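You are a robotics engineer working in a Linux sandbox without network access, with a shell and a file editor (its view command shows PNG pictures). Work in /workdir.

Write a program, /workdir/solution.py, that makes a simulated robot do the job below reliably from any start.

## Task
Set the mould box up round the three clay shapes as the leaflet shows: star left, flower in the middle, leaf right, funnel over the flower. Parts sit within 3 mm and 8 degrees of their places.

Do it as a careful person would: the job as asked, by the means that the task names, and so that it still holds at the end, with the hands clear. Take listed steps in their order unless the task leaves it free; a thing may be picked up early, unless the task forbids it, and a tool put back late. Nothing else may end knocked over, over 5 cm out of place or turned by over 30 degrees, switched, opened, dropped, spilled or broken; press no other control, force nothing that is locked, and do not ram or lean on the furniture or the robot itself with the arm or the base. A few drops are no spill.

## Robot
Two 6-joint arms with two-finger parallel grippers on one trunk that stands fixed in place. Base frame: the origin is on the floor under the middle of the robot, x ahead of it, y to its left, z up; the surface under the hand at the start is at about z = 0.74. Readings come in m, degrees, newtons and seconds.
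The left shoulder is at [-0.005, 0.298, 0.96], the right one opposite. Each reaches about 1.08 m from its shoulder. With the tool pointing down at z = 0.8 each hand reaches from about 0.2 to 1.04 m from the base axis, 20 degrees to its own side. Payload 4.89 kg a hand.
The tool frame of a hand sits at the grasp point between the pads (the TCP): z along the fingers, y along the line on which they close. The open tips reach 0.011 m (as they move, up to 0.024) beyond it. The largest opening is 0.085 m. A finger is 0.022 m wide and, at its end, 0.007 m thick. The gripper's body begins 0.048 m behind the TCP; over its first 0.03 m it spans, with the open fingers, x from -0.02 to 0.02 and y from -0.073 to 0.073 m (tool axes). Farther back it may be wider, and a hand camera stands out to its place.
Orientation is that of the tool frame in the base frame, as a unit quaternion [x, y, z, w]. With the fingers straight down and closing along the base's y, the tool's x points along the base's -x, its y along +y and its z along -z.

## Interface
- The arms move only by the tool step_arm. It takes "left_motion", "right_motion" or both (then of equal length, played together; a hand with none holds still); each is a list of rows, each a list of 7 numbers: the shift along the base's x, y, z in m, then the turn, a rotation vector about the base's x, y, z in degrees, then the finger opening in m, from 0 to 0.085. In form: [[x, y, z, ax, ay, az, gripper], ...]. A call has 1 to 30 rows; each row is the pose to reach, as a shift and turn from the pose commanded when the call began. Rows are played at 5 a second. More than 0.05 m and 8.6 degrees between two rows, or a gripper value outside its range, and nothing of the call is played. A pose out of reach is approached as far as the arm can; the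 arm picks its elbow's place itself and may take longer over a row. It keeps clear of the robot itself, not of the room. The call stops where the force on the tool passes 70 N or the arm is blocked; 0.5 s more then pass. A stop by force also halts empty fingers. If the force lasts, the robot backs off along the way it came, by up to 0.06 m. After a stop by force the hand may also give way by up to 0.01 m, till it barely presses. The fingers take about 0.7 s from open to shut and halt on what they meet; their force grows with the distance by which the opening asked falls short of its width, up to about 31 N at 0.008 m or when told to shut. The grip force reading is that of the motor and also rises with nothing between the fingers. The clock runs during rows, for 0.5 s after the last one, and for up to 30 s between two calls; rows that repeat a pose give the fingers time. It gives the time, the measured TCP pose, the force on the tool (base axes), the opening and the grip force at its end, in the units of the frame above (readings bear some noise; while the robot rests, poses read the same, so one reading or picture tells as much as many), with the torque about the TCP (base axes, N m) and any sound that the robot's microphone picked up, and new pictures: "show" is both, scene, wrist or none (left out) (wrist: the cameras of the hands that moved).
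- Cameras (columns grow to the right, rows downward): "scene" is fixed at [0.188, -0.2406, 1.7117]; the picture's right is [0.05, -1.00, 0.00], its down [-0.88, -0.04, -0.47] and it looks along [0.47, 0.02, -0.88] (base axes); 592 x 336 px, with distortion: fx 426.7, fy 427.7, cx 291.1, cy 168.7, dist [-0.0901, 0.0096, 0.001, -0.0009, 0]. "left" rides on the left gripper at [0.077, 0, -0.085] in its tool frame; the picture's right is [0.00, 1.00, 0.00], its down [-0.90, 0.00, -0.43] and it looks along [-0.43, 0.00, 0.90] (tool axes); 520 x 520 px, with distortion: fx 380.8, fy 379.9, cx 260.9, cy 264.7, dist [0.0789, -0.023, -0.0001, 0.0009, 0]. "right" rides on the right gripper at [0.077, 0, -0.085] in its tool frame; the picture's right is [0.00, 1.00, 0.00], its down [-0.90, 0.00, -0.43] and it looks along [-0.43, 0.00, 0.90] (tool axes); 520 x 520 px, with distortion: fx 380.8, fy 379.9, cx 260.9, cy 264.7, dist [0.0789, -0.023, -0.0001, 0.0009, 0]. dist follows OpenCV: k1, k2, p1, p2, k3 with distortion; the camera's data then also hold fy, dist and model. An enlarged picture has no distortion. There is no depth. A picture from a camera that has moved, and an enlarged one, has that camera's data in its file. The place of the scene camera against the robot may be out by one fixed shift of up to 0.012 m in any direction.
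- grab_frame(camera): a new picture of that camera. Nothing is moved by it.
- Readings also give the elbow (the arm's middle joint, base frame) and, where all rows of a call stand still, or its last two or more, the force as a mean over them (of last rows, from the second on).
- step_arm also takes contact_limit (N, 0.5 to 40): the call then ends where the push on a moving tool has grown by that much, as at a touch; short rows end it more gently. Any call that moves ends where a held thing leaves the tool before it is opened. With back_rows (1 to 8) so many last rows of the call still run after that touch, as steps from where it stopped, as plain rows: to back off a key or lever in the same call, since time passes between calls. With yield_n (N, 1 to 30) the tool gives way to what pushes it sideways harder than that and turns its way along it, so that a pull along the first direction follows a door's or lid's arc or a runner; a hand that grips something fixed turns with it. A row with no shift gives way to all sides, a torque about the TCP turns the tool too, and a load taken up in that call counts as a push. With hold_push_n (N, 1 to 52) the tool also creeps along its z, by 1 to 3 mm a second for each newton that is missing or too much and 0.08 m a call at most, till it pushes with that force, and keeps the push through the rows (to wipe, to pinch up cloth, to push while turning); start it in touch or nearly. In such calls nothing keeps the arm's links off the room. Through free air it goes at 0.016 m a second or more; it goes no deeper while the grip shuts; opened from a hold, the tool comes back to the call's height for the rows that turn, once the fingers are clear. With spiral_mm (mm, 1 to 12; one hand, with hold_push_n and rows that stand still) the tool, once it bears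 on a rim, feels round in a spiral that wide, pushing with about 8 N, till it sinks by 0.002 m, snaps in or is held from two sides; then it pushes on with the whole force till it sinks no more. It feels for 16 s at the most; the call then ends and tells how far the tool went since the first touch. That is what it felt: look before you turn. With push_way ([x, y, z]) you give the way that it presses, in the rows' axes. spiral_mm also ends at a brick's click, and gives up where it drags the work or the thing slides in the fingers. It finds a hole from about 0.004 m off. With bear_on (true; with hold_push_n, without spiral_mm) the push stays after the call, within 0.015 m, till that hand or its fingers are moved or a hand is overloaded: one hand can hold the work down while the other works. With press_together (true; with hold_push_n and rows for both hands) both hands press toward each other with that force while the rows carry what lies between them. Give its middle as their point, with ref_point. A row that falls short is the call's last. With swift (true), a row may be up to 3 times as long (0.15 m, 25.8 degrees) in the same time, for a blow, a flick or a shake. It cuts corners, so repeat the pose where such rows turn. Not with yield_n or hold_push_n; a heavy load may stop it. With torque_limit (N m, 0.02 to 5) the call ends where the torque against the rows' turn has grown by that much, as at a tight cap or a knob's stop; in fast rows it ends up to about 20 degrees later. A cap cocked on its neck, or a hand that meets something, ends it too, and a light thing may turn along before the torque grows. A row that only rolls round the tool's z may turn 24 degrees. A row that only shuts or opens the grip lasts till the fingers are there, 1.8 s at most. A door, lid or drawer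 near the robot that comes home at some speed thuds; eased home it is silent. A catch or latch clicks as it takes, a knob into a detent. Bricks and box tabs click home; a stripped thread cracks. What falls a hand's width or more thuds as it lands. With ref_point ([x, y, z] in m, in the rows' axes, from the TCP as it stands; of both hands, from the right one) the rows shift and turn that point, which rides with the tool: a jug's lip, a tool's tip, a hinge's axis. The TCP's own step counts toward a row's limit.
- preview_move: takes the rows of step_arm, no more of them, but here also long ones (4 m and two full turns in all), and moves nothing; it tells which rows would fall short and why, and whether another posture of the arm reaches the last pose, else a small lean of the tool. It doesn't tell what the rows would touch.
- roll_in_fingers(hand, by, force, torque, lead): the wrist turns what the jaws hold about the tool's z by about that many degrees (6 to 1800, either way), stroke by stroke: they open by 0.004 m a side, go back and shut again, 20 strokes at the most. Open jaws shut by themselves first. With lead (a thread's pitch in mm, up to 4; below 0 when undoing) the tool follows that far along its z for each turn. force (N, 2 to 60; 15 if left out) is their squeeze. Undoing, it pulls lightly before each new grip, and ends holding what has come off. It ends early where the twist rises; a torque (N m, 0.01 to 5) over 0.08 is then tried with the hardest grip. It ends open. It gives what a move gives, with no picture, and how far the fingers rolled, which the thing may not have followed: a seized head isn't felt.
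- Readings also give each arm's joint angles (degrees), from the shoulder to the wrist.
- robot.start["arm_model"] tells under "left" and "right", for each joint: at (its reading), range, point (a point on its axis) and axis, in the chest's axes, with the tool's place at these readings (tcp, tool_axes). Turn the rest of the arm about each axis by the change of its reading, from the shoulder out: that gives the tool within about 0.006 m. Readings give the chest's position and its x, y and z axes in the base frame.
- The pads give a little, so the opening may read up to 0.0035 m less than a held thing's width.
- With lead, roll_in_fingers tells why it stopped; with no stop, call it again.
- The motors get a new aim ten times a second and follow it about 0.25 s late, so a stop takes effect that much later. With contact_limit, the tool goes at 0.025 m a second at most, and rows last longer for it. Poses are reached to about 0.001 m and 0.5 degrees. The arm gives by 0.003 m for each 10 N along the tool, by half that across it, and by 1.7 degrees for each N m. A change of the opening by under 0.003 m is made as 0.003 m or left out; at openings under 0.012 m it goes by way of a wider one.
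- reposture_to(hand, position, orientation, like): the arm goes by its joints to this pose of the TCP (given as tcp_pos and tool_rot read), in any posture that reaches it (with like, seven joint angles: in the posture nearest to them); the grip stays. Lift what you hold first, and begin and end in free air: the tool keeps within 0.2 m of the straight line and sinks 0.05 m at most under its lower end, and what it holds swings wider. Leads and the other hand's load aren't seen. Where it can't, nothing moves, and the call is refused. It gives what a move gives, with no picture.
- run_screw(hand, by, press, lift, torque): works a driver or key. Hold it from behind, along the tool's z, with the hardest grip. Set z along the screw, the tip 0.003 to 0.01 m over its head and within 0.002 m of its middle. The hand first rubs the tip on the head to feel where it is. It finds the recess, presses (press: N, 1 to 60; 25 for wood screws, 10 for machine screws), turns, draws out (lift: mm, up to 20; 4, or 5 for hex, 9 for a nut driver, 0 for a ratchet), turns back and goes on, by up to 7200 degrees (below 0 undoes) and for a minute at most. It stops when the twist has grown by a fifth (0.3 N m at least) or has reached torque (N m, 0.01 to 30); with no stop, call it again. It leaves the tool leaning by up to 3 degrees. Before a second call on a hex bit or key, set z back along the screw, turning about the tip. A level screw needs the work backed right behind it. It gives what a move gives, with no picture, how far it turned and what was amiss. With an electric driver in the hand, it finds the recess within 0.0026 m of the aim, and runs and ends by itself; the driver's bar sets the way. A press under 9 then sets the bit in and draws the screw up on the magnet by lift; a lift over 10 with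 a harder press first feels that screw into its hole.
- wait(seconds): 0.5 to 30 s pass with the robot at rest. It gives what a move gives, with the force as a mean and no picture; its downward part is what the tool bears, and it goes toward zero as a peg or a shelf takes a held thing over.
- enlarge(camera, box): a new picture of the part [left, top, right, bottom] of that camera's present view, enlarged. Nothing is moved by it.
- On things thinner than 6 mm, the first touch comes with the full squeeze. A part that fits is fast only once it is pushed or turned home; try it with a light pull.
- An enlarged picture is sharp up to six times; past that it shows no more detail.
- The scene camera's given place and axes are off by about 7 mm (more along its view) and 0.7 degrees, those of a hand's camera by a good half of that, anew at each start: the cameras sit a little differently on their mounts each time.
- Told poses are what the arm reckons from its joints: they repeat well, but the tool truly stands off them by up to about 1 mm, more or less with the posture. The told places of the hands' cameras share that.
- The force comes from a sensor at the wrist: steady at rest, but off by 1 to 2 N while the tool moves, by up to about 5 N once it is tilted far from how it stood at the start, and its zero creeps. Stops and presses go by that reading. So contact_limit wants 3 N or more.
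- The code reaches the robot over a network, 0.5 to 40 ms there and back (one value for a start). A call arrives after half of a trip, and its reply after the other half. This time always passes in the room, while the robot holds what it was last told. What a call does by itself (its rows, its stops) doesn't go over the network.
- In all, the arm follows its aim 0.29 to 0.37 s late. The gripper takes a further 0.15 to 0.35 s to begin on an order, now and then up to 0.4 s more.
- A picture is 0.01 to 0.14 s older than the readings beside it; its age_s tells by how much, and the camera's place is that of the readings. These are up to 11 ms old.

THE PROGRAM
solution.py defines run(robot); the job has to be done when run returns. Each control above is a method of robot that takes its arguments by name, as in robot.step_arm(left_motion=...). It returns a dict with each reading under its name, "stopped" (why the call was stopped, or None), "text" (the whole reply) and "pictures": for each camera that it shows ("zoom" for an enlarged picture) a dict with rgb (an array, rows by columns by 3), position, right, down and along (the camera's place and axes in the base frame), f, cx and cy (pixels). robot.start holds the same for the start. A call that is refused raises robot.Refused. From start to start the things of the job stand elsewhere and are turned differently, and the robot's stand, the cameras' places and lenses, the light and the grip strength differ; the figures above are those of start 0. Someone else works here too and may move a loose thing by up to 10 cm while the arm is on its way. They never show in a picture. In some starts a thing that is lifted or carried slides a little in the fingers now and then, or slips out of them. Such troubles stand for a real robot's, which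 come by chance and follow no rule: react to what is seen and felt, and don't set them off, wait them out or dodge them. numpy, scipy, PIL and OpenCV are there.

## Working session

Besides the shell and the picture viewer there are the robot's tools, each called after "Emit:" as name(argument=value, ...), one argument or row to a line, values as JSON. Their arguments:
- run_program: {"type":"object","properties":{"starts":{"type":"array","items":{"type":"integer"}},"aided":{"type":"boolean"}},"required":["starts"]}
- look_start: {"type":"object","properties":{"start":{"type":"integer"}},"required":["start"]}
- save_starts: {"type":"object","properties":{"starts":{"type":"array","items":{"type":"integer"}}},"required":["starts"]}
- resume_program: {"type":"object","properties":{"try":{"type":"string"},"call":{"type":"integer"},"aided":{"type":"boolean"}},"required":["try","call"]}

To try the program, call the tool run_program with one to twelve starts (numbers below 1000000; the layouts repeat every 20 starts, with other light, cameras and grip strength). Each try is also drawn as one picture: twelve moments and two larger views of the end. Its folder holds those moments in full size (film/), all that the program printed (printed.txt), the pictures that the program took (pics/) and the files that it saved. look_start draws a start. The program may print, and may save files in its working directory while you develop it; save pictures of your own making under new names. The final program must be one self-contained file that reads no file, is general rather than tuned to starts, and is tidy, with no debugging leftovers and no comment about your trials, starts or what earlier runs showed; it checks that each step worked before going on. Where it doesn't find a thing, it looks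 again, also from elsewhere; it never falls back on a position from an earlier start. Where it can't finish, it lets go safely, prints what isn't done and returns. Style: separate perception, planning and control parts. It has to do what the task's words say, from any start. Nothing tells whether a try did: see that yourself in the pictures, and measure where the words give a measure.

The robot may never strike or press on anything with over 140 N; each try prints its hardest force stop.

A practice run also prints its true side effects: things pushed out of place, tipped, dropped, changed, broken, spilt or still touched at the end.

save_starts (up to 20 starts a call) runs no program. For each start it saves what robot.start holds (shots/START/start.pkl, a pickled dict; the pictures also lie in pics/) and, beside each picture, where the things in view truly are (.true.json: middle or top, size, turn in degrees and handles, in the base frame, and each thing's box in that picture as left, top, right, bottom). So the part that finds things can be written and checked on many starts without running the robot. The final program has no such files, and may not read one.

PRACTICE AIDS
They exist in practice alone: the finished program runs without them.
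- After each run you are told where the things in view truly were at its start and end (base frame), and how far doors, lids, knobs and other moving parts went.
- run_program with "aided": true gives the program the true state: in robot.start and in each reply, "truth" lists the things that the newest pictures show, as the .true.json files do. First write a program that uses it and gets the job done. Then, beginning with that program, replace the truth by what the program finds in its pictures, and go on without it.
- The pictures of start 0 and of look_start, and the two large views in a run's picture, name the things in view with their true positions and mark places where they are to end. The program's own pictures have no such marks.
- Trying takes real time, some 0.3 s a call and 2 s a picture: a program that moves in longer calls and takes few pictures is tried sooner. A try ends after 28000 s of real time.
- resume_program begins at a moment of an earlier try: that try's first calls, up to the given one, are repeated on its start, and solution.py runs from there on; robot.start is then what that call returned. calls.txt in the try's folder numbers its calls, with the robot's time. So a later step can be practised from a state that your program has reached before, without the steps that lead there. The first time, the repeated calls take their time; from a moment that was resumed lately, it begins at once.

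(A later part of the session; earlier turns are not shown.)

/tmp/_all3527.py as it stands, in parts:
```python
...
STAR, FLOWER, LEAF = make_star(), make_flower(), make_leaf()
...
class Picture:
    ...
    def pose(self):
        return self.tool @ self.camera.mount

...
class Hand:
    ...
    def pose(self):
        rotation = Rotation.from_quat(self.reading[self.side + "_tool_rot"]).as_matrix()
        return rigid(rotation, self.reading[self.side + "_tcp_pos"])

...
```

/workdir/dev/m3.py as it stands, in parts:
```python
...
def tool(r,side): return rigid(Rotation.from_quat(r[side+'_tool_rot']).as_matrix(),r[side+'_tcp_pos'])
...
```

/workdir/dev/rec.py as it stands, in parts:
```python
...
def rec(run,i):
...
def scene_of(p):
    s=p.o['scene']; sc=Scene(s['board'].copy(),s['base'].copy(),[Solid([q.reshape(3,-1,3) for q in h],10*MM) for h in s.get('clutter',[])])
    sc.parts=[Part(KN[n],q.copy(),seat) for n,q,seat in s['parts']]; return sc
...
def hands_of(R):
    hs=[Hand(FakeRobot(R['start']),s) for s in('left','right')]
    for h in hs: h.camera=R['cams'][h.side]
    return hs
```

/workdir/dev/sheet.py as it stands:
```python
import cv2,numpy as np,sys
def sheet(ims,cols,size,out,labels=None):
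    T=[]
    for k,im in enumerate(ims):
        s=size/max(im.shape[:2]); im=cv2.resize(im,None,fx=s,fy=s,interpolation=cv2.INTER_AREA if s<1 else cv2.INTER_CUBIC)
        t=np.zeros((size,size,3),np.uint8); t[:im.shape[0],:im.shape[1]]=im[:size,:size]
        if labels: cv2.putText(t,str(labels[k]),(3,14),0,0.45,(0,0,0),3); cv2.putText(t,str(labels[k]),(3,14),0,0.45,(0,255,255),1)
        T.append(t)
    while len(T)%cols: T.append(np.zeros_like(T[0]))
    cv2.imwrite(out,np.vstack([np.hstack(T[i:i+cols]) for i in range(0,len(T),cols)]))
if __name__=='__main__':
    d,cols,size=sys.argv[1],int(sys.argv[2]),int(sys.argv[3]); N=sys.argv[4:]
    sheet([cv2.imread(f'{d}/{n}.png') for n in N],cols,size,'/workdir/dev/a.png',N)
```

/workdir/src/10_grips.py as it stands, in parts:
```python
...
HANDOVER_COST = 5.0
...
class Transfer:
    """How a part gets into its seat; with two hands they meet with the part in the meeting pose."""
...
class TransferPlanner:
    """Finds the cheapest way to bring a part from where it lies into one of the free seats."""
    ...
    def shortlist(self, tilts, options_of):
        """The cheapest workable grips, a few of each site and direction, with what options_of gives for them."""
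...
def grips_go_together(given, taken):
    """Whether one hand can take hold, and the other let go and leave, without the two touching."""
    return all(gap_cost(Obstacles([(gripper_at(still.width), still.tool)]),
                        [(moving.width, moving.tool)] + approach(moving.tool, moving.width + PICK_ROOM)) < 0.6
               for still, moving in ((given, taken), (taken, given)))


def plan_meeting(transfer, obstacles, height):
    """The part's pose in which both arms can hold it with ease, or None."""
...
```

```bash
cd /workdir; cat src/02_kit.py src/08_scene.py
```

```text
# =============================================================================================
# Models of the kit. Sizes are in mm. The base's frame lies in the middle of its top, with x
# from the FRONT label to the back and y to the left; every part's z is up once it is in place.
# =============================================================================================

HALF_TURNS = (0, 180)
SOCKET_Y = {"star": 42, "flower": 0, "leaf": -42}
HOLES = ((-26, -21), (26, 21))
WALL_X, WALL_Y, GROOVE_DEPTH, WALL_HEIGHT = 40.5, 68, 12, 52
BASE_HEIGHT, BOARD_HEIGHT = 22 * MM, 12 * MM


class Site:
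    """A place to grip a part: the jaws close along the axis and must cover some of each patch."""

    def __init__(self, axis, width, patches, cost=0.0):
        self.axis, self.width, self.cost = np.asarray(axis, float), width * MM, cost
        self.patches = [np.asarray(patch, float) * MM for patch in patches]


@dataclass(eq=False)
class Kind:
    """A sort of part: its looks, the ways to grip it, and where it goes on the base."""
    name: str
    colour: str
    solid: Solid
    turns: tuple                # turns about z (degrees) that leave it the same
    sites: list
    places: list                # poses in the base's frame
    entry: float                # how far it sinks from meeting its seat to sitting in it
    look_alikes: tuple = ()     # turns about z that change nothing but the way its peg lies


def place(x, y, z=0.0, yaw=0.0):
    return flat_pose(x * MM, y * MM, z * MM, yaw)


def patch(xs, ys, zs):
    """Points 1 mm apart over a line or a face, given by a value or a (low, high) pair per axis."""
    spans = [np.arange(span[0] + 0.5, span[1]) if np.ndim(span) else [span] for span in (xs, ys, zs)]
    return np.array(list(itertools.product(*spans)), float)


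def rim_site(heading, width, ridges, heights, cost=0.0):
    """A level grip on upright ridges that lie the given distances beside the part's axis."""
    frame = spin("z", heading)
    return Site(frame[:, 0], width, [patch(0, ridge, heights) @ frame.T for ridge in ridges], cost)


PEG = loft((rectangle(-4.85, 4.85, -1.85, 1.85), -10), (rectangle(-6, 6, -3, 3), -8.5), (rectangle(-6, 6, -3, 3), 1))
PEG_SOLID = Solid([PEG], 1 * MM)


def face_site(heading, radii, sides):
    """A grip on a shape's top and bottom, out at its rim."""
    frame = spin("z", heading)
    return Site(UP, 13, [patch(radii, side, 6.5) @ frame.T for side in sides], 0.3)


def clay_shape(name, colour, outlines, thickness, ornament, sites, look_alikes):
    pieces = [loft((outline, 6.55 - thickness / 2), (outline, 6.55 + thickness / 2)) for outline in outlines]
    on_peg = [rim_site(90, 6, (-4, 4), (-9, 0)), rim_site(0, 12, (-2, 2), (-9, 0), 1.0)]
    return Kind(name, colour, Solid(pieces + [ornament, PEG], 1.2 * MM), HALF_TURNS, sites + on_peg,
                [place(0, SOCKET_Y[name])], 10.3 * MM, look_alikes)


RIM = (1, 12)
BOSS = turned((5.9, 11.9), (5, 14.9), (2.5, 15.8))


def make_star():
    ray = np.array([[0, 0], [9.05, -5.22], [16.9, 0], [9.05, 5.22]])
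    rays = [ray @ spin("z", 60 * k)[:2, :2].T for k in range(6)]
    sites = [rim_site(30 + 60 * k, 30.2, (-8.6, 8.6), RIM) for k in range(3)]
    sites += [rim_site(60 * k, 34.6, (0,), RIM, 2.5) for k in range(3)]
    sites += [face_site(60 * k, (10, 16), (0,)) for k in range(6)]
    return clay_shape("star", "pale", rays, 11.3, BOSS, sites, (60, 120))


def make_flower():
    petals = [circle(5.7, 10.8 * spin("z", 30 + 60 * k)[:2, 0], 18) for k in range(6)]
    sites = [rim_site(60 * k, 30.2, (-5.4, 5.4), RIM) for k in range(3)]
    sites += [rim_site(30 + 60 * k, 33, (0,), RIM, 1.5) for k in range(3)]
    sites += [face_site(60 * k, (9, 15), (-5, 5)) for k in range(6)]
    return clay_shape("flower", "brown", petals + [circle(10.8, corners=6)], 11.4, BOSS, sites, (60, 120))


def make_leaf():
    along = np.linspace(-21, 21, 15)[:-1]
    arc = np.c_[along, 11.78 - np.sqrt(24.08 ** 2 - along ** 2)]
    rib = loft((circle(1, corners=12) * [12.2, 2.9], 12.7), (circle(1, corners=12) * [11.5, 1.25], 14.85))
    sites = [rim_site(90, 25, (0,), RIM), rim_site(0, 42, (0,), RIM, 2.5)]
    sites += [face_site(heading, (7, 12), (-3, 3)) for heading in (90, 270)]
    sites += [face_site(heading, (14, 20), (0,)) for heading in (0, 180)]
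    return clay_shape("leaf", "pale", [np.vstack([arc, -arc])], 12.65, rib, sites, ())


def make_stud():
    pieces = [turned((6.4, 0), (6.4, 10.1), (4.5, 14.1)), turned((1.2, -10), (2.6, -8), (2.6, 0), corners=16)]
    sites = [rim_site(heading, width, (0,), heights) for heading in range(0, 180, 30)
             for width, heights in ((12.8, (0, 10)), (5.2, (-8, 0)))]
    return Kind("stud", "pink", Solid(pieces, 0.8 * MM), tuple(range(0, 360, 15)), sites,
                [place(*hole) for hole in HOLES], 10 * MM)


def make_wall(name, length, places, entry):
    half = length / 2
    sheet = loft((rectangle(-half + 1, half - 1, -2, 2), 0), (rectangle(-half, half, -3, 3), 2),
                 (rectangle(-half, half, -3, 3), WALL_HEIGHT))
    sites = [Site((0, 1, 0), 6, [patch(x + side, 0, (WALL_HEIGHT - 16, WALL_HEIGHT)) for side in (-7, 7)], abs(x) / 15)
             for x in (0, -20, 20)]
    sites += [Site(UP, WALL_HEIGHT, [patch(x + side, (-3, 3), WALL_HEIGHT / 2) for side in (-6, 6)], abs(x) / 15)
              for x in (0, -25, 25, 15 - half, half - 15)]
    sites += [Site((0, 1, 0), 6, [patch(side, 0, (0, 16)) for side in (-7, 7)])]
    if length < 76:
        sites += [Site((1, 0, 0), length, [patch(0, (-3, 3), WALL_HEIGHT / 2 + side) for side in (-6, 6)])]
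    return Kind(name, "blue", Solid([sheet], 2 * MM), HALF_TURNS, sites, places, entry)


def make_clip():
    out, slot, end = 8.8, 3.5, 24.1
    pieces = [block(-out, end, -out, out, 12, 17.8), block(-out, out, -out, end, 12, 17.8),
              block(-out, end, -out, -slot, 0, 17.8), block(-out, -slot, -out, end, 0, 17.8),
              block(slot, end, slot, out, 0, 17.8), block(slot, out, slot, end, 0, 17.8)]
    z = WALL_HEIGHT - GROOVE_DEPTH - 12
    corners = ((-1, -1, 0), (1, 1, 180), (1, -1, 90), (-1, 1, 270))
    middle = (end - out) / 2
    sites = [Site((0, 1, 0), 2 * out, [patch(along, 0, (6, 18)) for along in (15, 22)]),
             Site((1, 0, 0), 2 * out, [patch(0, along, (6, 18)) for along in (15, 22)]),
             Site((1, 0, 0), end + out, [patch(middle, side, (9, 18)) for side in (-6, 6)], 0.5),
             Site((0, 1, 0), end + out, [patch(side, middle, (9, 18)) for side in (-6, 6)], 0.5),
             Site(UP, 18, [patch((12, 24), side, 9) for side in (-6, 6)]),
             Site(UP, 18, [patch(side, (12, 24), 9) for side in (-6, 6)])]
    return Kind("clip", "orange", Solid(pieces), (0,), sites,
                [place(x * WALL_X, y * WALL_Y, z, yaw) for x, y, yaw in corners], 12 * MM)


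def make_bridge():
    pieces = [block(-51, 51, -12, 12, 8, 14), block(-37, 37, -12, 12, 0, 14), block(44, 51, -12, 12, 0, 14),
              block(-51, -44, -12, 12, 0, 14), turned((9.4, 14), (23, 32), (23, 42), corners=36)]
    sites = [rim_site(heading, 46, (0,), (32, 42)) for heading in range(0, 180, 30)]
    sites += [Site((0, 1, 0), 24, [patch(x + side, 0, (0, 14)) for side in (-6, 6)], 1.5) for x in (-40, 0, 40)]
    return Kind("bridge", "pale", Solid(pieces, 2 * MM, drawn=[(circle(21.3, corners=36), 42)]), HALF_TURNS,
                sites, [place(0, 0, WALL_HEIGHT - GROOVE_DEPTH - 8)], 8 * MM)


@functools.lru_cache(maxsize=4)
def make_mould(seated):
    """The base with the parts that sit on it, given as (kind, index of the place) pairs."""
    x, y = WALL_X + 3.35, WALL_Y + 3.35
    pieces = [block(-67, 67, -95, 95, -22, -GROOVE_DEPTH), block(6.65 - x, x - 6.65, 6.65 - y, y - 6.65, -22, 0),
              block(x, 67, -95, 95, -22, 0), block(-67, -x, -95, 95, -22, 0),
              block(-67, 67, y, 95, -22, 0), block(-67, 67, -95, -y, -22, 0)]
    pieces += [apply(kind.places[seat], piece) for kind, seat in seated for piece in kind.solid.lofts]
    drawn = [rectangle(-6.4, 6.4, at - 3.4, at + 3.4) for at in SOCKET_Y.values()]
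    drawn += [circle(2.8, hole, 12) for hole in HOLES] + [LABEL]
    return Solid(pieces, 2.5 * MM, drawn=[(outline, 0) for outline in drawn])


LABEL = rectangle(-62.2, -50, -30.2, 30.2)
LABEL_SOLID = Solid([loft((LABEL, -1), (LABEL, 0))], 10 * MM)
BASE = make_mould(())
MOULD_ROOM = Solid([block(-50, 50, -78, 78, 0, 80)], 50 * MM)
STUD, CLIP, BRIDGE = make_stud(), make_clip(), make_bridge()
STAR, FLOWER, LEAF = make_star(), make_flower(), make_leaf()
LONG_WALL = make_wall("long wall", 142, [place(x, 0, -GROOVE_DEPTH, 90) for x in (WALL_X, -WALL_X)], GROOVE_DEPTH * MM)
SHORT_WALL = make_wall("short wall", 74, [place(0, y, -GROOVE_DEPTH) for y in (WALL_Y, -WALL_Y)], WALL_HEIGHT * MM)
SHAPES, WALLS = (STAR, FLOWER, LEAF), (LONG_WALL, SHORT_WALL)
LEAFLET_STEPS = ((STUD,), SHAPES, (LONG_WALL,), (SHORT_WALL,), (CLIP,), (BRIDGE,))
KINDS = [kind for step in LEAFLET_STEPS for kind in step]

# The kit's wooden board, in a frame in the middle of its top: the plate, the holders for the shapes
# and the studs and the rack for the walls. The room behind it, where the leaflet leans, is kept out of.
BOARD = Solid([block(-150, 150, -380, 380, -12, 0), block(-130, -80, -285, -115, 0, 12),
               block(-125, -95, -50, 50, 0, 12), block(-105, 100, 190, 250, 0, 14)], 4 * MM)
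SHAPE_SLOTS = [place(-105, y, 12) for y in (-140, -200, -260)]
RACK_SLOTS = [place(x, 220, 3, 90) for x in (-85, -30, 25, 80)]
TABLE = Solid([block(-600, 400, -900, 900, -60, -12)], 200 * MM)
BEHIND_BOARD = Solid([loft((rectangle(166, 500, -450, 450), -12), (rectangle(325, 500, -450, 450), 260))], 10 * MM)
UNKNOWN_PARTS = Solid([block(-300, 160, -450, 450, -12, 45), block(-110, 110, -110, 300, -12, 65)], 200 * MM)
# =============================================================================================
# Perception: what stands where
# =============================================================================================

COLOURS = ("pink", "orange", "brown", "pale", "blue")
LEAST_SUPPORT = 0.45


@dataclass(eq=False)
class Part:
    kind: Kind
    pose: np.ndarray
    seat: int = None        # the index of the place that it sits in
    measured: bool = False  # whether its pose was found from close by
    tries: int = 0

    @property
    def middle(self):
        return apply(self.pose, self.kind.solid.centre)


@dataclass
class Scene:
    board: np.ndarray
    base: np.ndarray
    clutter: list = field(default_factory=list)
    parts: list = field(default_factory=list)
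    unknown: list = field(default_factory=list)     # room that parts not yet found may take up

    def move_base(self, pose):
        pose = flat_pose(*pose[:3, 3], yaw_of(pose))
        for part in self.parts:
            if part.seat is not None:
                part.pose = pose @ inverse(self.base) @ part.pose
        self.base = pose

    def hiders(self, *without):
        """The (solid, pose) pairs of the kit, without the given parts."""
        return [(BOARD, self.board), (BASE, self.base)] + self.part_solids(*without)

    def part_solids(self, *without):
        return [(part.kind.solid, part.pose) for part in self.parts if part not in without]

    def surroundings(self):
        return [(BEHIND_BOARD, self.board)] + [(heap, np.eye(4)) for heap in self.clutter]

    def solids(self, *without):
        return self.hiders(*without) + self.surroundings() + self.unknown + [(TABLE, self.board)]

    def missing(self, kind):
        return len(kind.places) - sum(part.kind is kind for part in self.parts)

    def free_seats(self, kind):
        taken = [part.seat for part in self.parts if part.kind is kind]
        return [seat for seat in range(len(kind.places)) if seat not in taken]

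    def holds(self, point, colour):
        """Whether a known part is at that point, or one of that colour right beside it."""
        return any(part.kind.solid.depth(apply(inverse(part.pose), point)) < 5 * MM * (part.kind.colour == colour)
                   for part in self.parts)

    def seat_error(self, kind, pose, seat):
        """How far (m, degrees) a part in that pose is from sitting in the seat."""
        turns = [turn + extra for turn in kind.turns for extra in (0,) + kind.look_alikes]
        return pose_gap(kind, pose, self.base @ kind.places[seat], turns)

    def sits(self, kind, pose, seat, leniency=1.0):
        shift, angle = self.seat_error(kind, pose, seat)
        return shift < 1.6 * MM * leniency and angle < 4.5 * leniency

    def is_near_seat(self, part):
        return any(self.sits(part.kind, part.pose, seat, 4) for seat in self.free_seats(part.kind))

    def settle(self, part, leniency=1.3):
        """Notes that the part is in place if it sits in a free seat; returns whether it does."""
        for seat in self.free_seats(part.kind):
            if self.sits(part.kind, part.pose, seat, leniency):
                part.pose, part.seat = self.base @ part.kind.places[seat], seat
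        return part.seat is not None

    def on_mould(self):
        """The parts that reach into the room that the finished mould takes up."""
        return [part for part in self.parts
                if MOULD_ROOM.depth(apply(inverse(self.base) @ part.pose, part.kind.solid.points)).min() < 0]

    def strays(self):
        """The loose parts that lie on the mould away from their seats."""
        return [part for part in self.on_mould() if part.seat is None and not self.is_near_seat(part)]

    def blocker_of(self, part):
        """The part to take off the mould first to get at that one; None if it lies elsewhere or alone."""
        others = self.on_mould()
        if part not in others:
            return None
        others.remove(part)
        return min(others, default=None,
                   key=lambda other: (-KINDS.index(other.kind), np.linalg.norm(other.middle - part.middle)))


def best_pictures(point, pictures, hiders, count=3):
    """The pictures that show the point largest, and from different sides."""
    left = [picture for picture in pictures if picture.holds(picture.project(point), 15)
            and not picture.behind_fingers(point[None], 6 * MM)[0]
            and not hidden(point[None] + 5 * MM * UP, picture.pose[:3, 3], hiders)[0]]
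    chosen = []

    def cost(picture):
        alike = max([unit(picture.pose[:3, 3] - point) @ unit(other.pose[:3, 3] - point) for other in chosen] + [0.8])
        return picture.pixel_size(point) * (1 + 4 * (alike - 0.8))

    while left and len(chosen) < count:
        chosen.append(min(left, key=cost))
        left.remove(chosen[-1])
    return chosen


def recheck_parts(scene, pictures):
    """Forgets the loose parts that are no longer where they were, and marks the seated ones that
    seem to have shifted as loose, so that they get a closer look."""
    for part in list(scene.parts):
        hiders = scene.hiders(part)
        views = best_pictures(part.middle, pictures, [], 4)
        if not views:
            continue
        fit = fit_pose(part.kind.solid, part.pose, views, NEARBY, hiders, COARSE_TO_FINE[1:])
        gone = fit.seen > 30 and fit.support < LEAST_SUPPORT * fit.in_sight - 0.1
        part.measured = False
        if part.seat is None:
            if gone:
                scene.parts.remove(part)
        elif fit.in_sight > 0.9:
            in_seat = fit_pose(part.kind.solid, part.pose, views, NEARBY / 8, hiders, COARSE_TO_FINE[3:])
            if gone or fit.support > in_seat.support + 0.1 and not scene.sits(part.kind, fit.pose, part.seat, 1.6):
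                part.seat = None


def find_walls_in_rack(scene, pictures):
    slack = np.r_[1 * MM, 10 * MM, 1 * MM, np.radians([2, 2, 1])]
    for slot in RACK_SLOTS:
        pose = scene.board @ slot
        views = best_pictures(pose[:3, 3] + 0.05 * UP, pictures, scene.hiders(), 4)
        if views and not any(part.kind in WALLS and distance(part.pose, pose) < 0.025 for part in scene.parts):
            fit, kind = max(((fit_pose(kind.solid, pose, views, slack, scene.hiders(), COARSE_TO_FINE[1:]), kind)
                             for kind in WALLS), key=lambda pair: pair[0].support)
            if fit.support > LEAST_SUPPORT and colour_share(scene, kind, fit.pose, views) > 0.6 and scene.missing(kind):
                scene.parts.append(Part(kind, fit.pose))


def colour_share(scene, kind, pose, pictures):
    """How much of the part's outline has its colour in the pictures."""
    shown = [colours_of(picture).of_part(kind.colour, scene.board, scene.base)
             [outline_mask(picture, kind.solid, pose) & colours_of(picture).free] for picture in pictures]
    return float(np.mean([pixels.sum() / max(len(pixels), 1) for pixels in shown]))


def is_credible(scene, kind, fit, pictures):
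    """Whether the pictures bear the fit out: by its edges, and where these are weak, by its colour too."""
    if fit.seen < 30 or fit.support < LEAST_SUPPORT * fit.in_sight:
        return False
    return fit.support > 0.7 * fit.in_sight or colour_share(scene, kind, fit.pose, pictures) > 0.25


def rests(scene, kind, pose):
    """Whether a part in that pose would lie on something, sunk into it by no more than its peg."""
    return -13 * MM < Obstacles(scene.hiders() + [(TABLE, scene.board)]).gap(kind.solid, pose, 0.01) < 5 * MM


def identify(scene, colour, sightings, least=LEAST_SUPPORT):
    """Adds the missing parts of that colour that fit best at the (spot, pictures) sightings."""
    found = []
    for (spot, views), kind in itertools.product(sightings, KINDS):
        if len(views) > 1 and kind.colour == colour and scene.missing(kind):
            fit = search_pose(kind, spot, views, scene.hiders())
            if rests(scene, kind, fit.pose):
                score = fit.support * min(1, colour_share(scene, kind, fit.pose, views) / 0.4)
                found.append((score, Part(kind, fit.pose)))
    for score, part in sorted(found, key=lambda pair: -pair[0]):
        if score > least and scene.missing(part.kind) and not scene.holds(part.middle, colour):
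            scene.parts.append(part)


def unexplained_spots(scene, colour, pictures):
    """Spots of a colour of which parts are missing, where no known part is."""
    if not any(scene.missing(kind) for kind in KINDS if kind.colour == colour):
        return []
    known = scene.surroundings() + scene.part_solids() + [(LABEL_SOLID, scene.base)]
    spots = find_spots(colour, pictures, scene.board, scene.base, known)
    return [spot for spot in spots if not scene.holds(spot, colour)][:6]


def take_stock(scene, pictures):
    """Adds the missing parts that pictures of the whole board show."""
    find_walls_in_rack(scene, pictures)
    for colour in COLOURS:
        spots = unexplained_spots(scene, colour, pictures)
        identify(scene, colour, [(spot, best_pictures(spot, pictures, scene.hiders())) for spot in spots])


def turn_peg_by_slot(scene, part):
    """Where the part stands in a slot, gives its peg the slot's direction; returns whether it does."""
    for slot in [scene.board @ slot for slot in SHAPE_SLOTS] + [scene.base @ kind.places[0] for kind in SHAPES]:
        for turn in (0,) + part.kind.look_alikes:
            pose = part.pose @ flat_pose(0, 0, 0, turn)
            shift, angle = pose_gap(part.kind, pose, slot)
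            if shift < 5 * MM and angle < 12:
                part.pose = pose
                return True
    return False


def turn_peg_by_sight(scene, part, pictures):
    """Gives the part's peg the direction that the pictures show; returns whether they show it clearly."""
    poses = [part.pose @ flat_pose(0, 0, 0, turn) for turn in (0,) + part.kind.look_alikes]
    slack = np.r_[[0.3 * MM] * 3, np.radians([0.5, 0.5, 1])]
    fits = [fit_pose(PEG_SOLID, pose, pictures, slack, scene.hiders(part) + [(part.kind.solid, pose)], [1 * MM] * 2)
            for pose in poses]
    scores = np.array([(fit.support + 0.03) / (fit.in_sight + 0.08) for fit in fits])
    part.pose = poses[scores.argmax()]
    return fits[scores.argmax()].seen > 24 and scores.max() > max(0.6, np.sort(scores)[-2] + 0.2)


def seat_shift(scene, target, pictures):
    """How far the tops of the walls that a part has to meet stand off their places."""
    slack = np.r_[0.2 * MM, 0.5 * MM, 0.1 * MM, np.radians([1, 0.1, 0.3])]
    shifts = collections.defaultdict(list)
    for wall in scene.parts:
        if wall.kind in WALLS and wall.seat is not None:
            pose, corner = scene.base @ wall.kind.places[wall.seat], wall.kind.solid.corners.max(0)
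            along, across, _ = apply(inverse(pose), target[:3, 3])
            top = np.array([np.clip(along, -corner[0], corner[0]), 0, corner[2]])
            if np.hypot(along - top[0], across) < 45 * MM:
                fit = fit_pose(wall.kind.solid, pose, pictures, slack, scene.hiders(wall), COARSE_TO_FINE[2:],
                               axes=pose[:3, :3])
                if fit.support > LEAST_SUPPORT * fit.in_sight:
                    shifts[wall.kind].append(pose[:3, 1] * ((apply(fit.pose, top) - apply(pose, top)) @ pose[:3, 1]))
    return sum((np.mean(values, axis=0) for values in shifts.values()), np.zeros(3))
```

View /workdir/runs/024_start71/film.png

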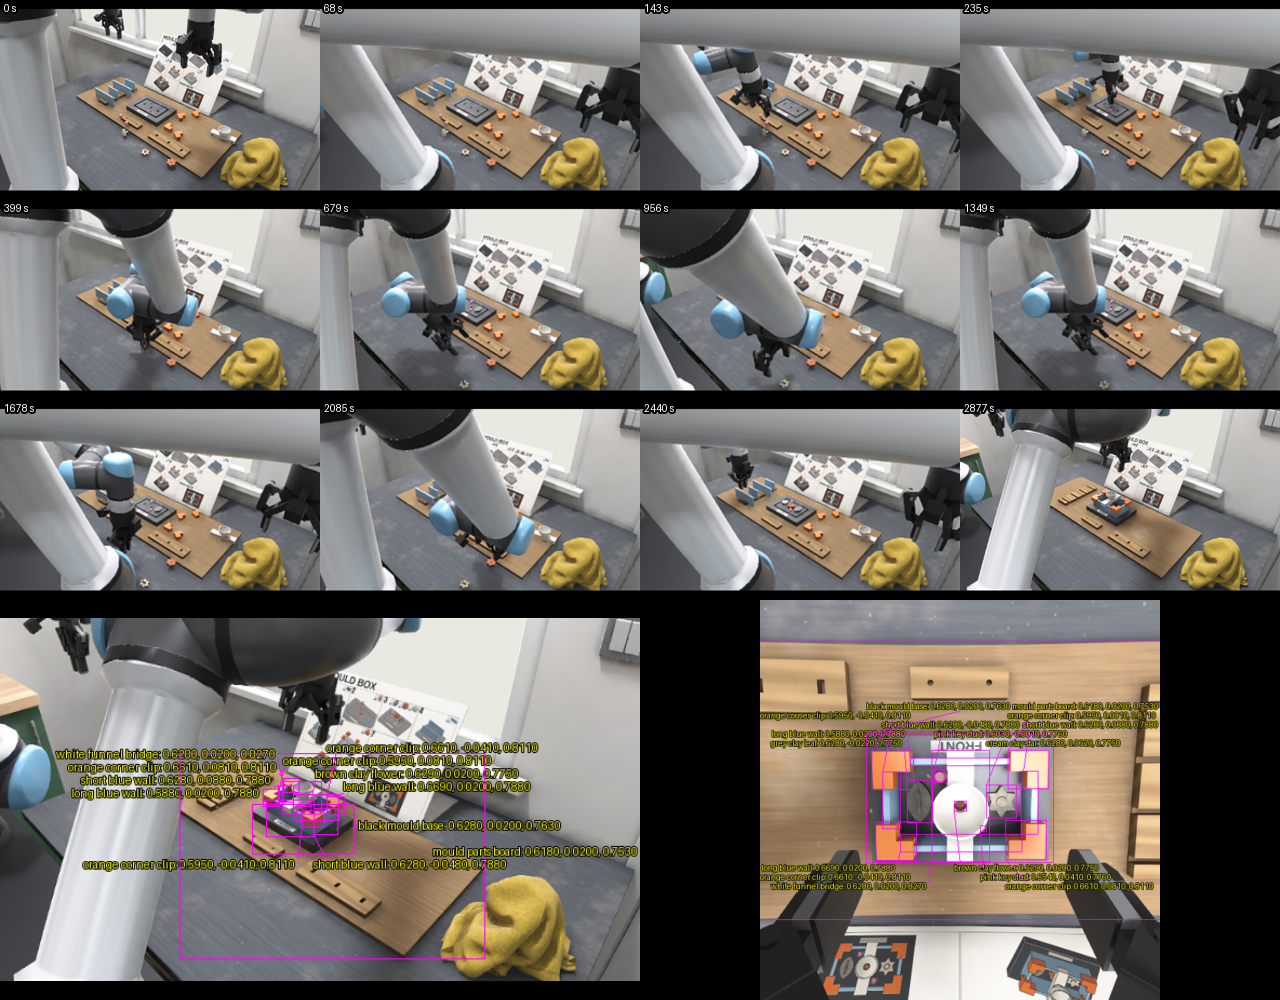

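```bash
cd /workdir/dev; export PYTHONPATH=.:$PYTHONPATH; cat env.py; cat > q1.py <<'E'
from rec import *
import time
R=rec('024',71); hs=hands_of(R); p=R['P'][58]; sc=scene_of(p)
q=[q for q in sc.parts if q.kind is STAR][0]; print(q.pose.round(3))
T=TransferPlanner(sc,q,hs)
t=time.time()
firsts = T.shortlist(T.pick_tilts, T.picks); print(len(firsts),time.time()-t)
seconds = T.shortlist(T.place_tilts, lambda grip: T.places(grip, T.hands)); print(len(seconds),time.time()-t)
for b,g,o in firsts[:12]: print('F',round(b,2),g.width,(g.tool[:3,3]*1e3).round(1),g.tool[:3,2].round(2),g.tool[:3,0].round(2),{h.side:round(c,1) for h,c in o.items()})
for b,g,o in seconds[:25]: print('S',round(b,2),g.width,(g.tool[:3,3]*1e3).round(1),g.tool[:3,2].round(2),g.tool[:3,0].round(2),{h.side:round(c[0],1) for h,c in o.items()})
transfers = [Transfer(HANDOVER_COST + first + picks[giver] + second + places[taker][0],
                              giver, given, taker, taken, *places[taker][1:])
                     for (first, given, picks), (second, taken, places) in itertools.product(firsts, seconds)
                     for giver, taker in itertools.product(picks, places)
                     if giver is not taker and given.tool[:3, 2] @ taken.tool[:3, 2] < 0.3]
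print(len(transfers))
fitting = (transfer for transfer in sorted(transfers, key=lambda transfer: transfer.cost)
                   if grips_go_together(transfer.pick_grip, transfer.place_grip))
for tr in itertools.islice(fitting,30):
    t=time.time(); m=plan_meeting(tr,T.round_pick,T.base[2,3]+.2)
    print(round(tr.cost,2),tr.picker.side,tr.pick_grip.width,tr.pick_grip.tool[:3,2].round(2),tr.pick_grip.tool[:3,0].round(2),tr.place_grip.width,tr.place_grip.tool[:3,2].round(2),tr.place_grip.tool[:3,0].round(2),m is not None,round(time.time()-t,1))
E
timeout 500 python3 q1.py
```

```text
import glob, pickle, sys, time, os
os.environ.setdefault('OMP_NUM_THREADS','1'); os.environ.setdefault('OPENBLAS_NUM_THREADS','1')
_src=''.join(open(f).read()+'\n\n' for f in sorted(glob.glob(os.environ.get('SRC','/workdir/src')+'/*.py')))
open(f'/tmp/_all{os.getpid()}.py','w').write(_src)
exec(compile(_src,f'/tmp/_all{os.getpid()}.py','exec'))
from sheet import sheet
np.set_printoptions(suppress=True,linewidth=200,precision=3)
def load(i):
    f=sorted(glob.glob(f'/workdir/runs/*_start{i}/data.pkl'))[-1]; D=pickle.load(open(f,'rb'))
    cams={s:Camera(D['start'],s) for s in('left','right')}; P=[]
    for o in D['pics']:
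        d=dict(o['data'],rgb=cv2.imdecode(o['data']['rgb'],1)); p=Picture(d,cams[o['side']],o['tcp'],o['width']); p.name=o['name']; p.side=o['side']; p.truth=o['truth']; P.append(p)
    D['cams']=cams; D['P']=P; return D
def bgr(p): return p.rgb[:,:,::-1].copy()
STARTS=[0,1,2,3,4,6,9,10,11,12,13,15,16,19]
def calib(D,verbose=False):
    B=flat_pose(*D['B']); out={}
    for s,c in D['cams'].items():
        f=calibrate(c,shifted(B,[.003,-.002,.002]),[p for p in D['P'] if p.name=='calib' and p.side==s],[p for p in D['P'] if p.name=='tile' and p.side==s][-1]); out[s]=f
        if verbose: print(s,((f.pose[:3,3]-D['B'])*1e3).round(2),round(yaw_of(f.pose),2),round(f.support,2),((c.mount-c.told_mount)[:3,3]*1e3).round(1),turn_between(c.told_mount,c.mount).round(2),end=' | ')
    if verbose: print()
    return out
def overlay(p,items,hiders=(),scale=1):
    im=bgr(p)
    for solid,pose in items:
        e=Edges(solid,pose,p,hiders,MM)
        for u,b in zip(e.pixels,e.borne_out()): cv2.circle(im,tuple(np.round(u*16).astype(int).tolist()),int(20*scale),(0,255,0) if b>.5 else (0,0,255),-1,cv2.LINE_AA,4)
    return im
KN={k.name:k for k in KINDS}
def groups(D):
    P=[p for p in D['P'] if p.name.startswith('close') and 'wall' not in p.name]; out=[]
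    for p in P:
        n=p.name.split()[-1]; ts=[t for t in p.truth if n in t['name']]
        if not ts:
            if out and out[-1][0]==n: out[-1][2].append(p)
            continue
        t=min(ts,key=lambda t:np.linalg.norm(p.project(np.array(t['centre']))-260))
        if out and out[-1][0]==n and out[-1][1]['centre']==t['centre']: out[-1][2].append(p)
        else: out.append((n,t,[p]))
    return out
[[ 0.862  0.507 -0.     0.427]
 [ 0.507 -0.862  0.    -0.142]
 [-0.    -0.    -1.     0.752]
 [ 0.     0.     0.     1.   ]]
90 2.1078853607177734
72 3.771207571029663
F 0.39 0.006 [  0.   -0.  -25.4] [-0.  0.  1.] [ 1. -0.  0.] {'left': np.float64(0.1), 'right': np.float64(0.2)}
F 0.39 0.006 [  0.   -0.  -25.4] [-0.  0.  1.] [-1.  0. -0.] {'left': np.float64(0.1), 'right': np.float64(0.0)}
F 0.54 0.006 [ -3.    0.  -25.4] [-0.  0.  1.] [-1.  0. -0.] {'left': np.float64(0.1), 'right': np.float64(0.0)}
F 0.54 0.006 [ -3.    0.  -25.4] [-0.  0.  1.] [ 1. -0.  0.] {'left': np.float64(0.1), 'right': np.float64(0.2)}
F 0.54 0.006 [  3.   -0.  -25.4] [-0.  0.  1.] [-1.  0. -0.] {'left': np.float64(0.1), 'right': np.float64(0.0)}
F 0.54 0.006 [  3.   -0.  -25.4] [-0.  0.  1.] [ 1. -0.  0.] {'left': np.float64(0.1), 'right': np.float64(0.2)}
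F 0.72 0.0302 [  0.    0.  -12.2] [-0. -0.  1.] [0.5  0.87 0.  ] {'left': np.float64(1.4), 'right': np.float64(1.3)}
F 0.72 0.0302 [  0.    0.  -12.2] [-0. -0.  1.] [-0.5  -0.87 -0.  ] {'left': np.float64(1.2), 'right': np.float64(1.3)}
F 0.72 0.0302 [  0.   -0.  -12.2] [-0.  0.  1.] [-1.  0. -0.] {'left': np.float64(1.3), 'right': np.float64(1.2)}
F 0.72 0.0302 [  0.   -0.  -12.2] [-0.  0.  1.] [ 1. -0.  0.] {'left': np.float64(1.3), 'right': np.float64(1.4)}
F 0.72 0.0302 [  0.   -0.  -12.2] [-0.  0.  1.] [ 0.5  -0.87  0.  ] {'left': np.float64(1.2), 'right': np.float64(1.4)}
F 0.72 0.0302 [  0.   -0.  -12.2] [-0.  0.  1.] [-0.5   0.87 -0.  ] {'left': np.float64(1.4), 'right': np.float64(1.2)}
S 0.72 0.0302 [ 0.   0.  25.2] [ 0.  0. -1.] [ 1. -0. -0.] {'left': np.float64(1.2), 'right': np.float64(1.2)}
S 0.72 0.0302 [ 0.   0.  25.2] [ 0.  0. -1.] [-1.  0.  0.] {'left': np.float64(1.2), 'right': np.float64(1.2)}
S 0.72 0.0302 [ 0.  -0.  25.2] [ 0.  0. -1.] [-0.5   0.87  0.  ] {'left': np.float64(1.2), 'right': np.float64(1.3)}
S 0.72 0.0302 [ 0.  -0.  25.2] [ 0.  0. -1.] [ 0.5  -0.87 -0.  ] {'left': np.float64(1.2), 'right': np.float64(1.3)}
S 1.07 0.0302 [ 0.  -0.  26.7] [ 0.  0. -1.] [-0.5   0.87  0.  ] {'left': np.float64(0.2), 'right': np.float64(0.3)}
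S 1.07 0.0302 [ 0.  -0.  26.7] [ 0.  0. -1.] [ 0.5  -0.87 -0.  ] {'left': np.float64(0.2), 'right': np.float64(0.3)}
S 1.07 0.0302 [ 0.   0.  26.7] [ 0.  0. -1.] [ 1. -0. -0.] {'left': np.float64(0.2), 'right': np.float64(0.2)}
S 1.07 0.0302 [ 0.   0.  26.7] [ 0.  0. -1.] [-1.  0.  0.] {'left': np.float64(0.2), 'right': np.float64(0.2)}
S 1.49 0.0302 [ 0.  -0.  28.2] [ 0.  0. -1.] [ 0.5  -0.87 -0.  ] {'left': np.float64(0.2), 'right': np.float64(0.1)}
S 1.49 0.0302 [ 0.  -0.  28.2] [ 0.  0. -1.] [-0.5   0.87  0.  ] {'left': np.float64(0.0), 'right': np.float64(0.1)}
S 1.49 0.0302 [ 0.   0.  28.2] [ 0.  0. -1.] [ 1. -0. -0.] {'left': np.float64(0.2), 'right': np.float64(0.2)}
S 1.49 0.0302 [ 0.   0.  28.2] [ 0.  0. -1.] [-1.  0.  0.] {'left': np.float64(0.0), 'right': np.float64(0.0)}
S 2.72 0.0346 [ 0.   0.  24.8] [ 0.  0. -1.] [ 0.87 -0.5  -0.  ] {'left': np.float64(1.2), 'right': np.float64(1.2)}
S 2.72 0.0346 [ 0.   0.  24.8] [ 0.  0. -1.] [-0.87  0.5   0.  ] {'left': np.float64(1.2), 'right': np.float64(1.2)}
S 2.72 0.0346 [ 0.   0.  24.8] [ 0.  0. -1.] [ 0. -1. -0.] {'left': np.float64(1.2), 'right': np.float64(1.2)}
S 2.72 0.0346 [ 0.   0.  24.8] [ 0.  0. -1.] [-0.  1.  0.] {'left': np.float64(1.2), 'right': np.float64(1.2)}
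S 2.84 0.0346 [ 2.6 -1.5 24.8] [ 0.  0. -1.] [-0.87  0.5   0.  ] {'left': np.float64(1.2), 'right': np.float64(1.2)}
S 2.84 0.0346 [ 2.6 -1.5 24.8] [ 0.  0. -1.] [ 0.87 -0.5  -0.  ] {'left': np.float64(1.2), 'right': np.float64(1.2)}
S 2.84 0.0346 [ 0.   3.  24.8] [ 0.  0. -1.] [ 0. -1. -0.] {'left': np.float64(1.3), 'right': np.float64(1.2)}
S 2.84 0.0346 [ 0.   3.  24.8] [ 0.  0. -1.] [-0.  1.  0.] {'left': np.float64(1.2), 'right': np.float64(1.3)}
S 2.84 0.0346 [-2.6  1.5 24.8] [ 0.  0. -1.] [ 0.87 -0.5  -0.  ] {'left': np.float64(1.2), 'right': np.float64(1.2)}
S 2.84 0.0346 [-2.6  1.5 24.8] [ 0.  0. -1.] [-0.87  0.5   0.  ] {'left': np.float64(1.2), 'right': np.float64(1.2)}
S 2.84 0.0346 [ 0.  -3.  24.8] [ 0.  0. -1.] [-0.  1.  0.] {'left': np.float64(1.3), 'right': np.float64(1.2)}
S 2.84 0.0346 [ 0.  -3.  24.8] [ 0.  0. -1.] [ 0. -1. -0.] {'left': np.float64(1.2), 'right': np.float64(1.3)}
S 3.42 0.0346 [ 0.9 -0.5 25.7] [ 0.22 -0.13 -0.97] [ 0.84 -0.48  0.26] {'left': np.float64(1.0), 'right': np.float64(1.1)}
11563
6.67 right 0.006 [-0.  0.  1.] [-1.  0. -0.] 0.0302 [ 0.  0. -1.] [-0.5   0.87  0.  ] False 5.5
6.67 right 0.006 [-0.  0.  1.] [-1.  0. -0.] 0.0302 [ 0.  0. -1.] [ 0.5  -0.87 -0.  ] False 5.8
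6.67 right 0.006 [-0.  0.  1.] [-1.  0. -0.] 0.0302 [ 0.  0. -1.] [ 1. -0. -0.] False 5.9
6.67 right 0.006 [-0.  0.  1.] [-1.  0. -0.] 0.0302 [ 0.  0. -1.] [-1.  0.  0.] False 5.6
6.78 left 0.006 [-0.  0.  1.] [-1.  0. -0.] 0.0302 [ 0.  0. -1.] [ 1. -0. -0.] False 6.3
6.78 left 0.006 [-0.  0.  1.] [-1.  0. -0.] 0.0302 [ 0.  0. -1.] [-1.  0.  0.] False 5.8
6.79 left 0.006 [-0.  0.  1.] [ 1. -0.  0.] 0.0302 [ 0.  0. -1.] [ 1. -0. -0.] False 5.7
6.79 left 0.006 [-0.  0.  1.] [ 1. -0.  0.] 0.0302 [ 0.  0. -1.] [-1.  0.  0.] False 6.1
6.83 right 0.006 [-0.  0.  1.] [-1.  0. -0.] 0.0302 [ 0.  0. -1.] [-0.5   0.87  0.  ] False 5.6
6.83 right 0.006 [-0.  0.  1.] [-1.  0. -0.] 0.0302 [ 0.  0. -1.] [ 0.5  -0.87 -0.  ] False 5.9
6.83 right 0.006 [-0.  0.  1.] [-1.  0. -0.] 0.0302 [ 0.  0. -1.] [-0.5   0.87  0.  ] False 5.5
6.83 right 0.006 [-0.  0.  1.] [-1.  0. -0.] 0.0302 [ 0.  0. -1.] [ 0.5  -0.87 -0.  ] False 5.8
6.83 right 0.006 [-0.  0.  1.] [-1.  0. -0.] 0.0302 [ 0.  0. -1.] [ 1. -0. -0.] False 5.8
6.83 right 0.006 [-0.  0.  1.] [-1.  0. -0.] 0.0302 [ 0.  0. -1.] [-1.  0.  0.] False 5.6
6.83 right 0.006 [-0.  0.  1.] [-1.  0. -0.] 0.0302 [ 0.  0. -1.] [ 1. -0. -0.] False 5.8
6.83 right 0.006 [-0.  0.  1.] [-1.  0. -0.] 0.0302 [ 0.  0. -1.] [-1.  0.  0.] False 5.7
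6.84 left 0.006 [-0.  0.  1.] [-1.  0. -0.] 0.0302 [ 0.  0. -1.] [-0.5   0.87  0.  ] False 5.7
6.84 left 0.006 [-0.  0.  1.] [-1.  0. -0.] 0.0302 [ 0.  0. -1.] [ 0.5  -0.87 -0.  ] False 5.9
6.85 left 0.006 [-0.  0.  1.] [ 1. -0.  0.] 0.0302 [ 0.  0. -1.] [-0.5   0.87  0.  ] False 5.8
6.85 left 0.006 [-0.  0.  1.] [ 1. -0.  0.] 0.0302 [ 0.  0. -1.] [ 0.5  -0.87 -0.  ] False 5.5
6.87 right 0.006 [-0.  0.  1.] [ 1. -0.  0.] 0.0302 [ 0.  0. -1.] [-0.5   0.87  0.  ] False 5.8
6.87 right 0.006 [-0.  0.  1.] [ 1. -0.  0.] 0.0302 [ 0.  0. -1.] [ 0.5  -0.87 -0.  ] False 5.5
6.87 right 0.006 [-0.  0.  1.] [ 1. -0.  0.] 0.0302 [ 0.  0. -1.] [ 1. -0. -0.] False 5.6
6.87 right 0.006 [-0.  0.  1.] [ 1. -0.  0.] 0.0302 [ 0.  0. -1.] [-1.  0.  0.] False 5.9
6.89 right 0.006 [-0.  0.  1.] [-1.  0. -0.] 0.0302 [ 0.  0. -1.] [-0.5   0.87  0.  ] False 5.5
6.9 right 0.006 [-0.  0.  1.] [-1.  0. -0.] 0.0302 [ 0.  0. -1.] [-1.  0.  0.] False 5.4
6.93 left 0.006 [-0.  0.  1.] [-1.  0. -0.] 0.0302 [ 0.  0. -1.] [ 1. -0. -0.] False 5.8
6.93 left 0.006 [-0.  0.  1.] [-1.  0. -0.] 0.0302 [ 0.  0. -1.] [-1.  0.  0.] False 5.5
6.93 left 0.006 [-0.  0.  1.] [-1.  0. -0.] 0.0302 [ 0.  0. -1.] [ 1. -0. -0.] False 5.8
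6.93 left 0.006 [-0.  0.  1.] [-1.  0. -0.] 0.0302 [ 0.  0. -1.] [-1.  0.  0.] False 5.5
```

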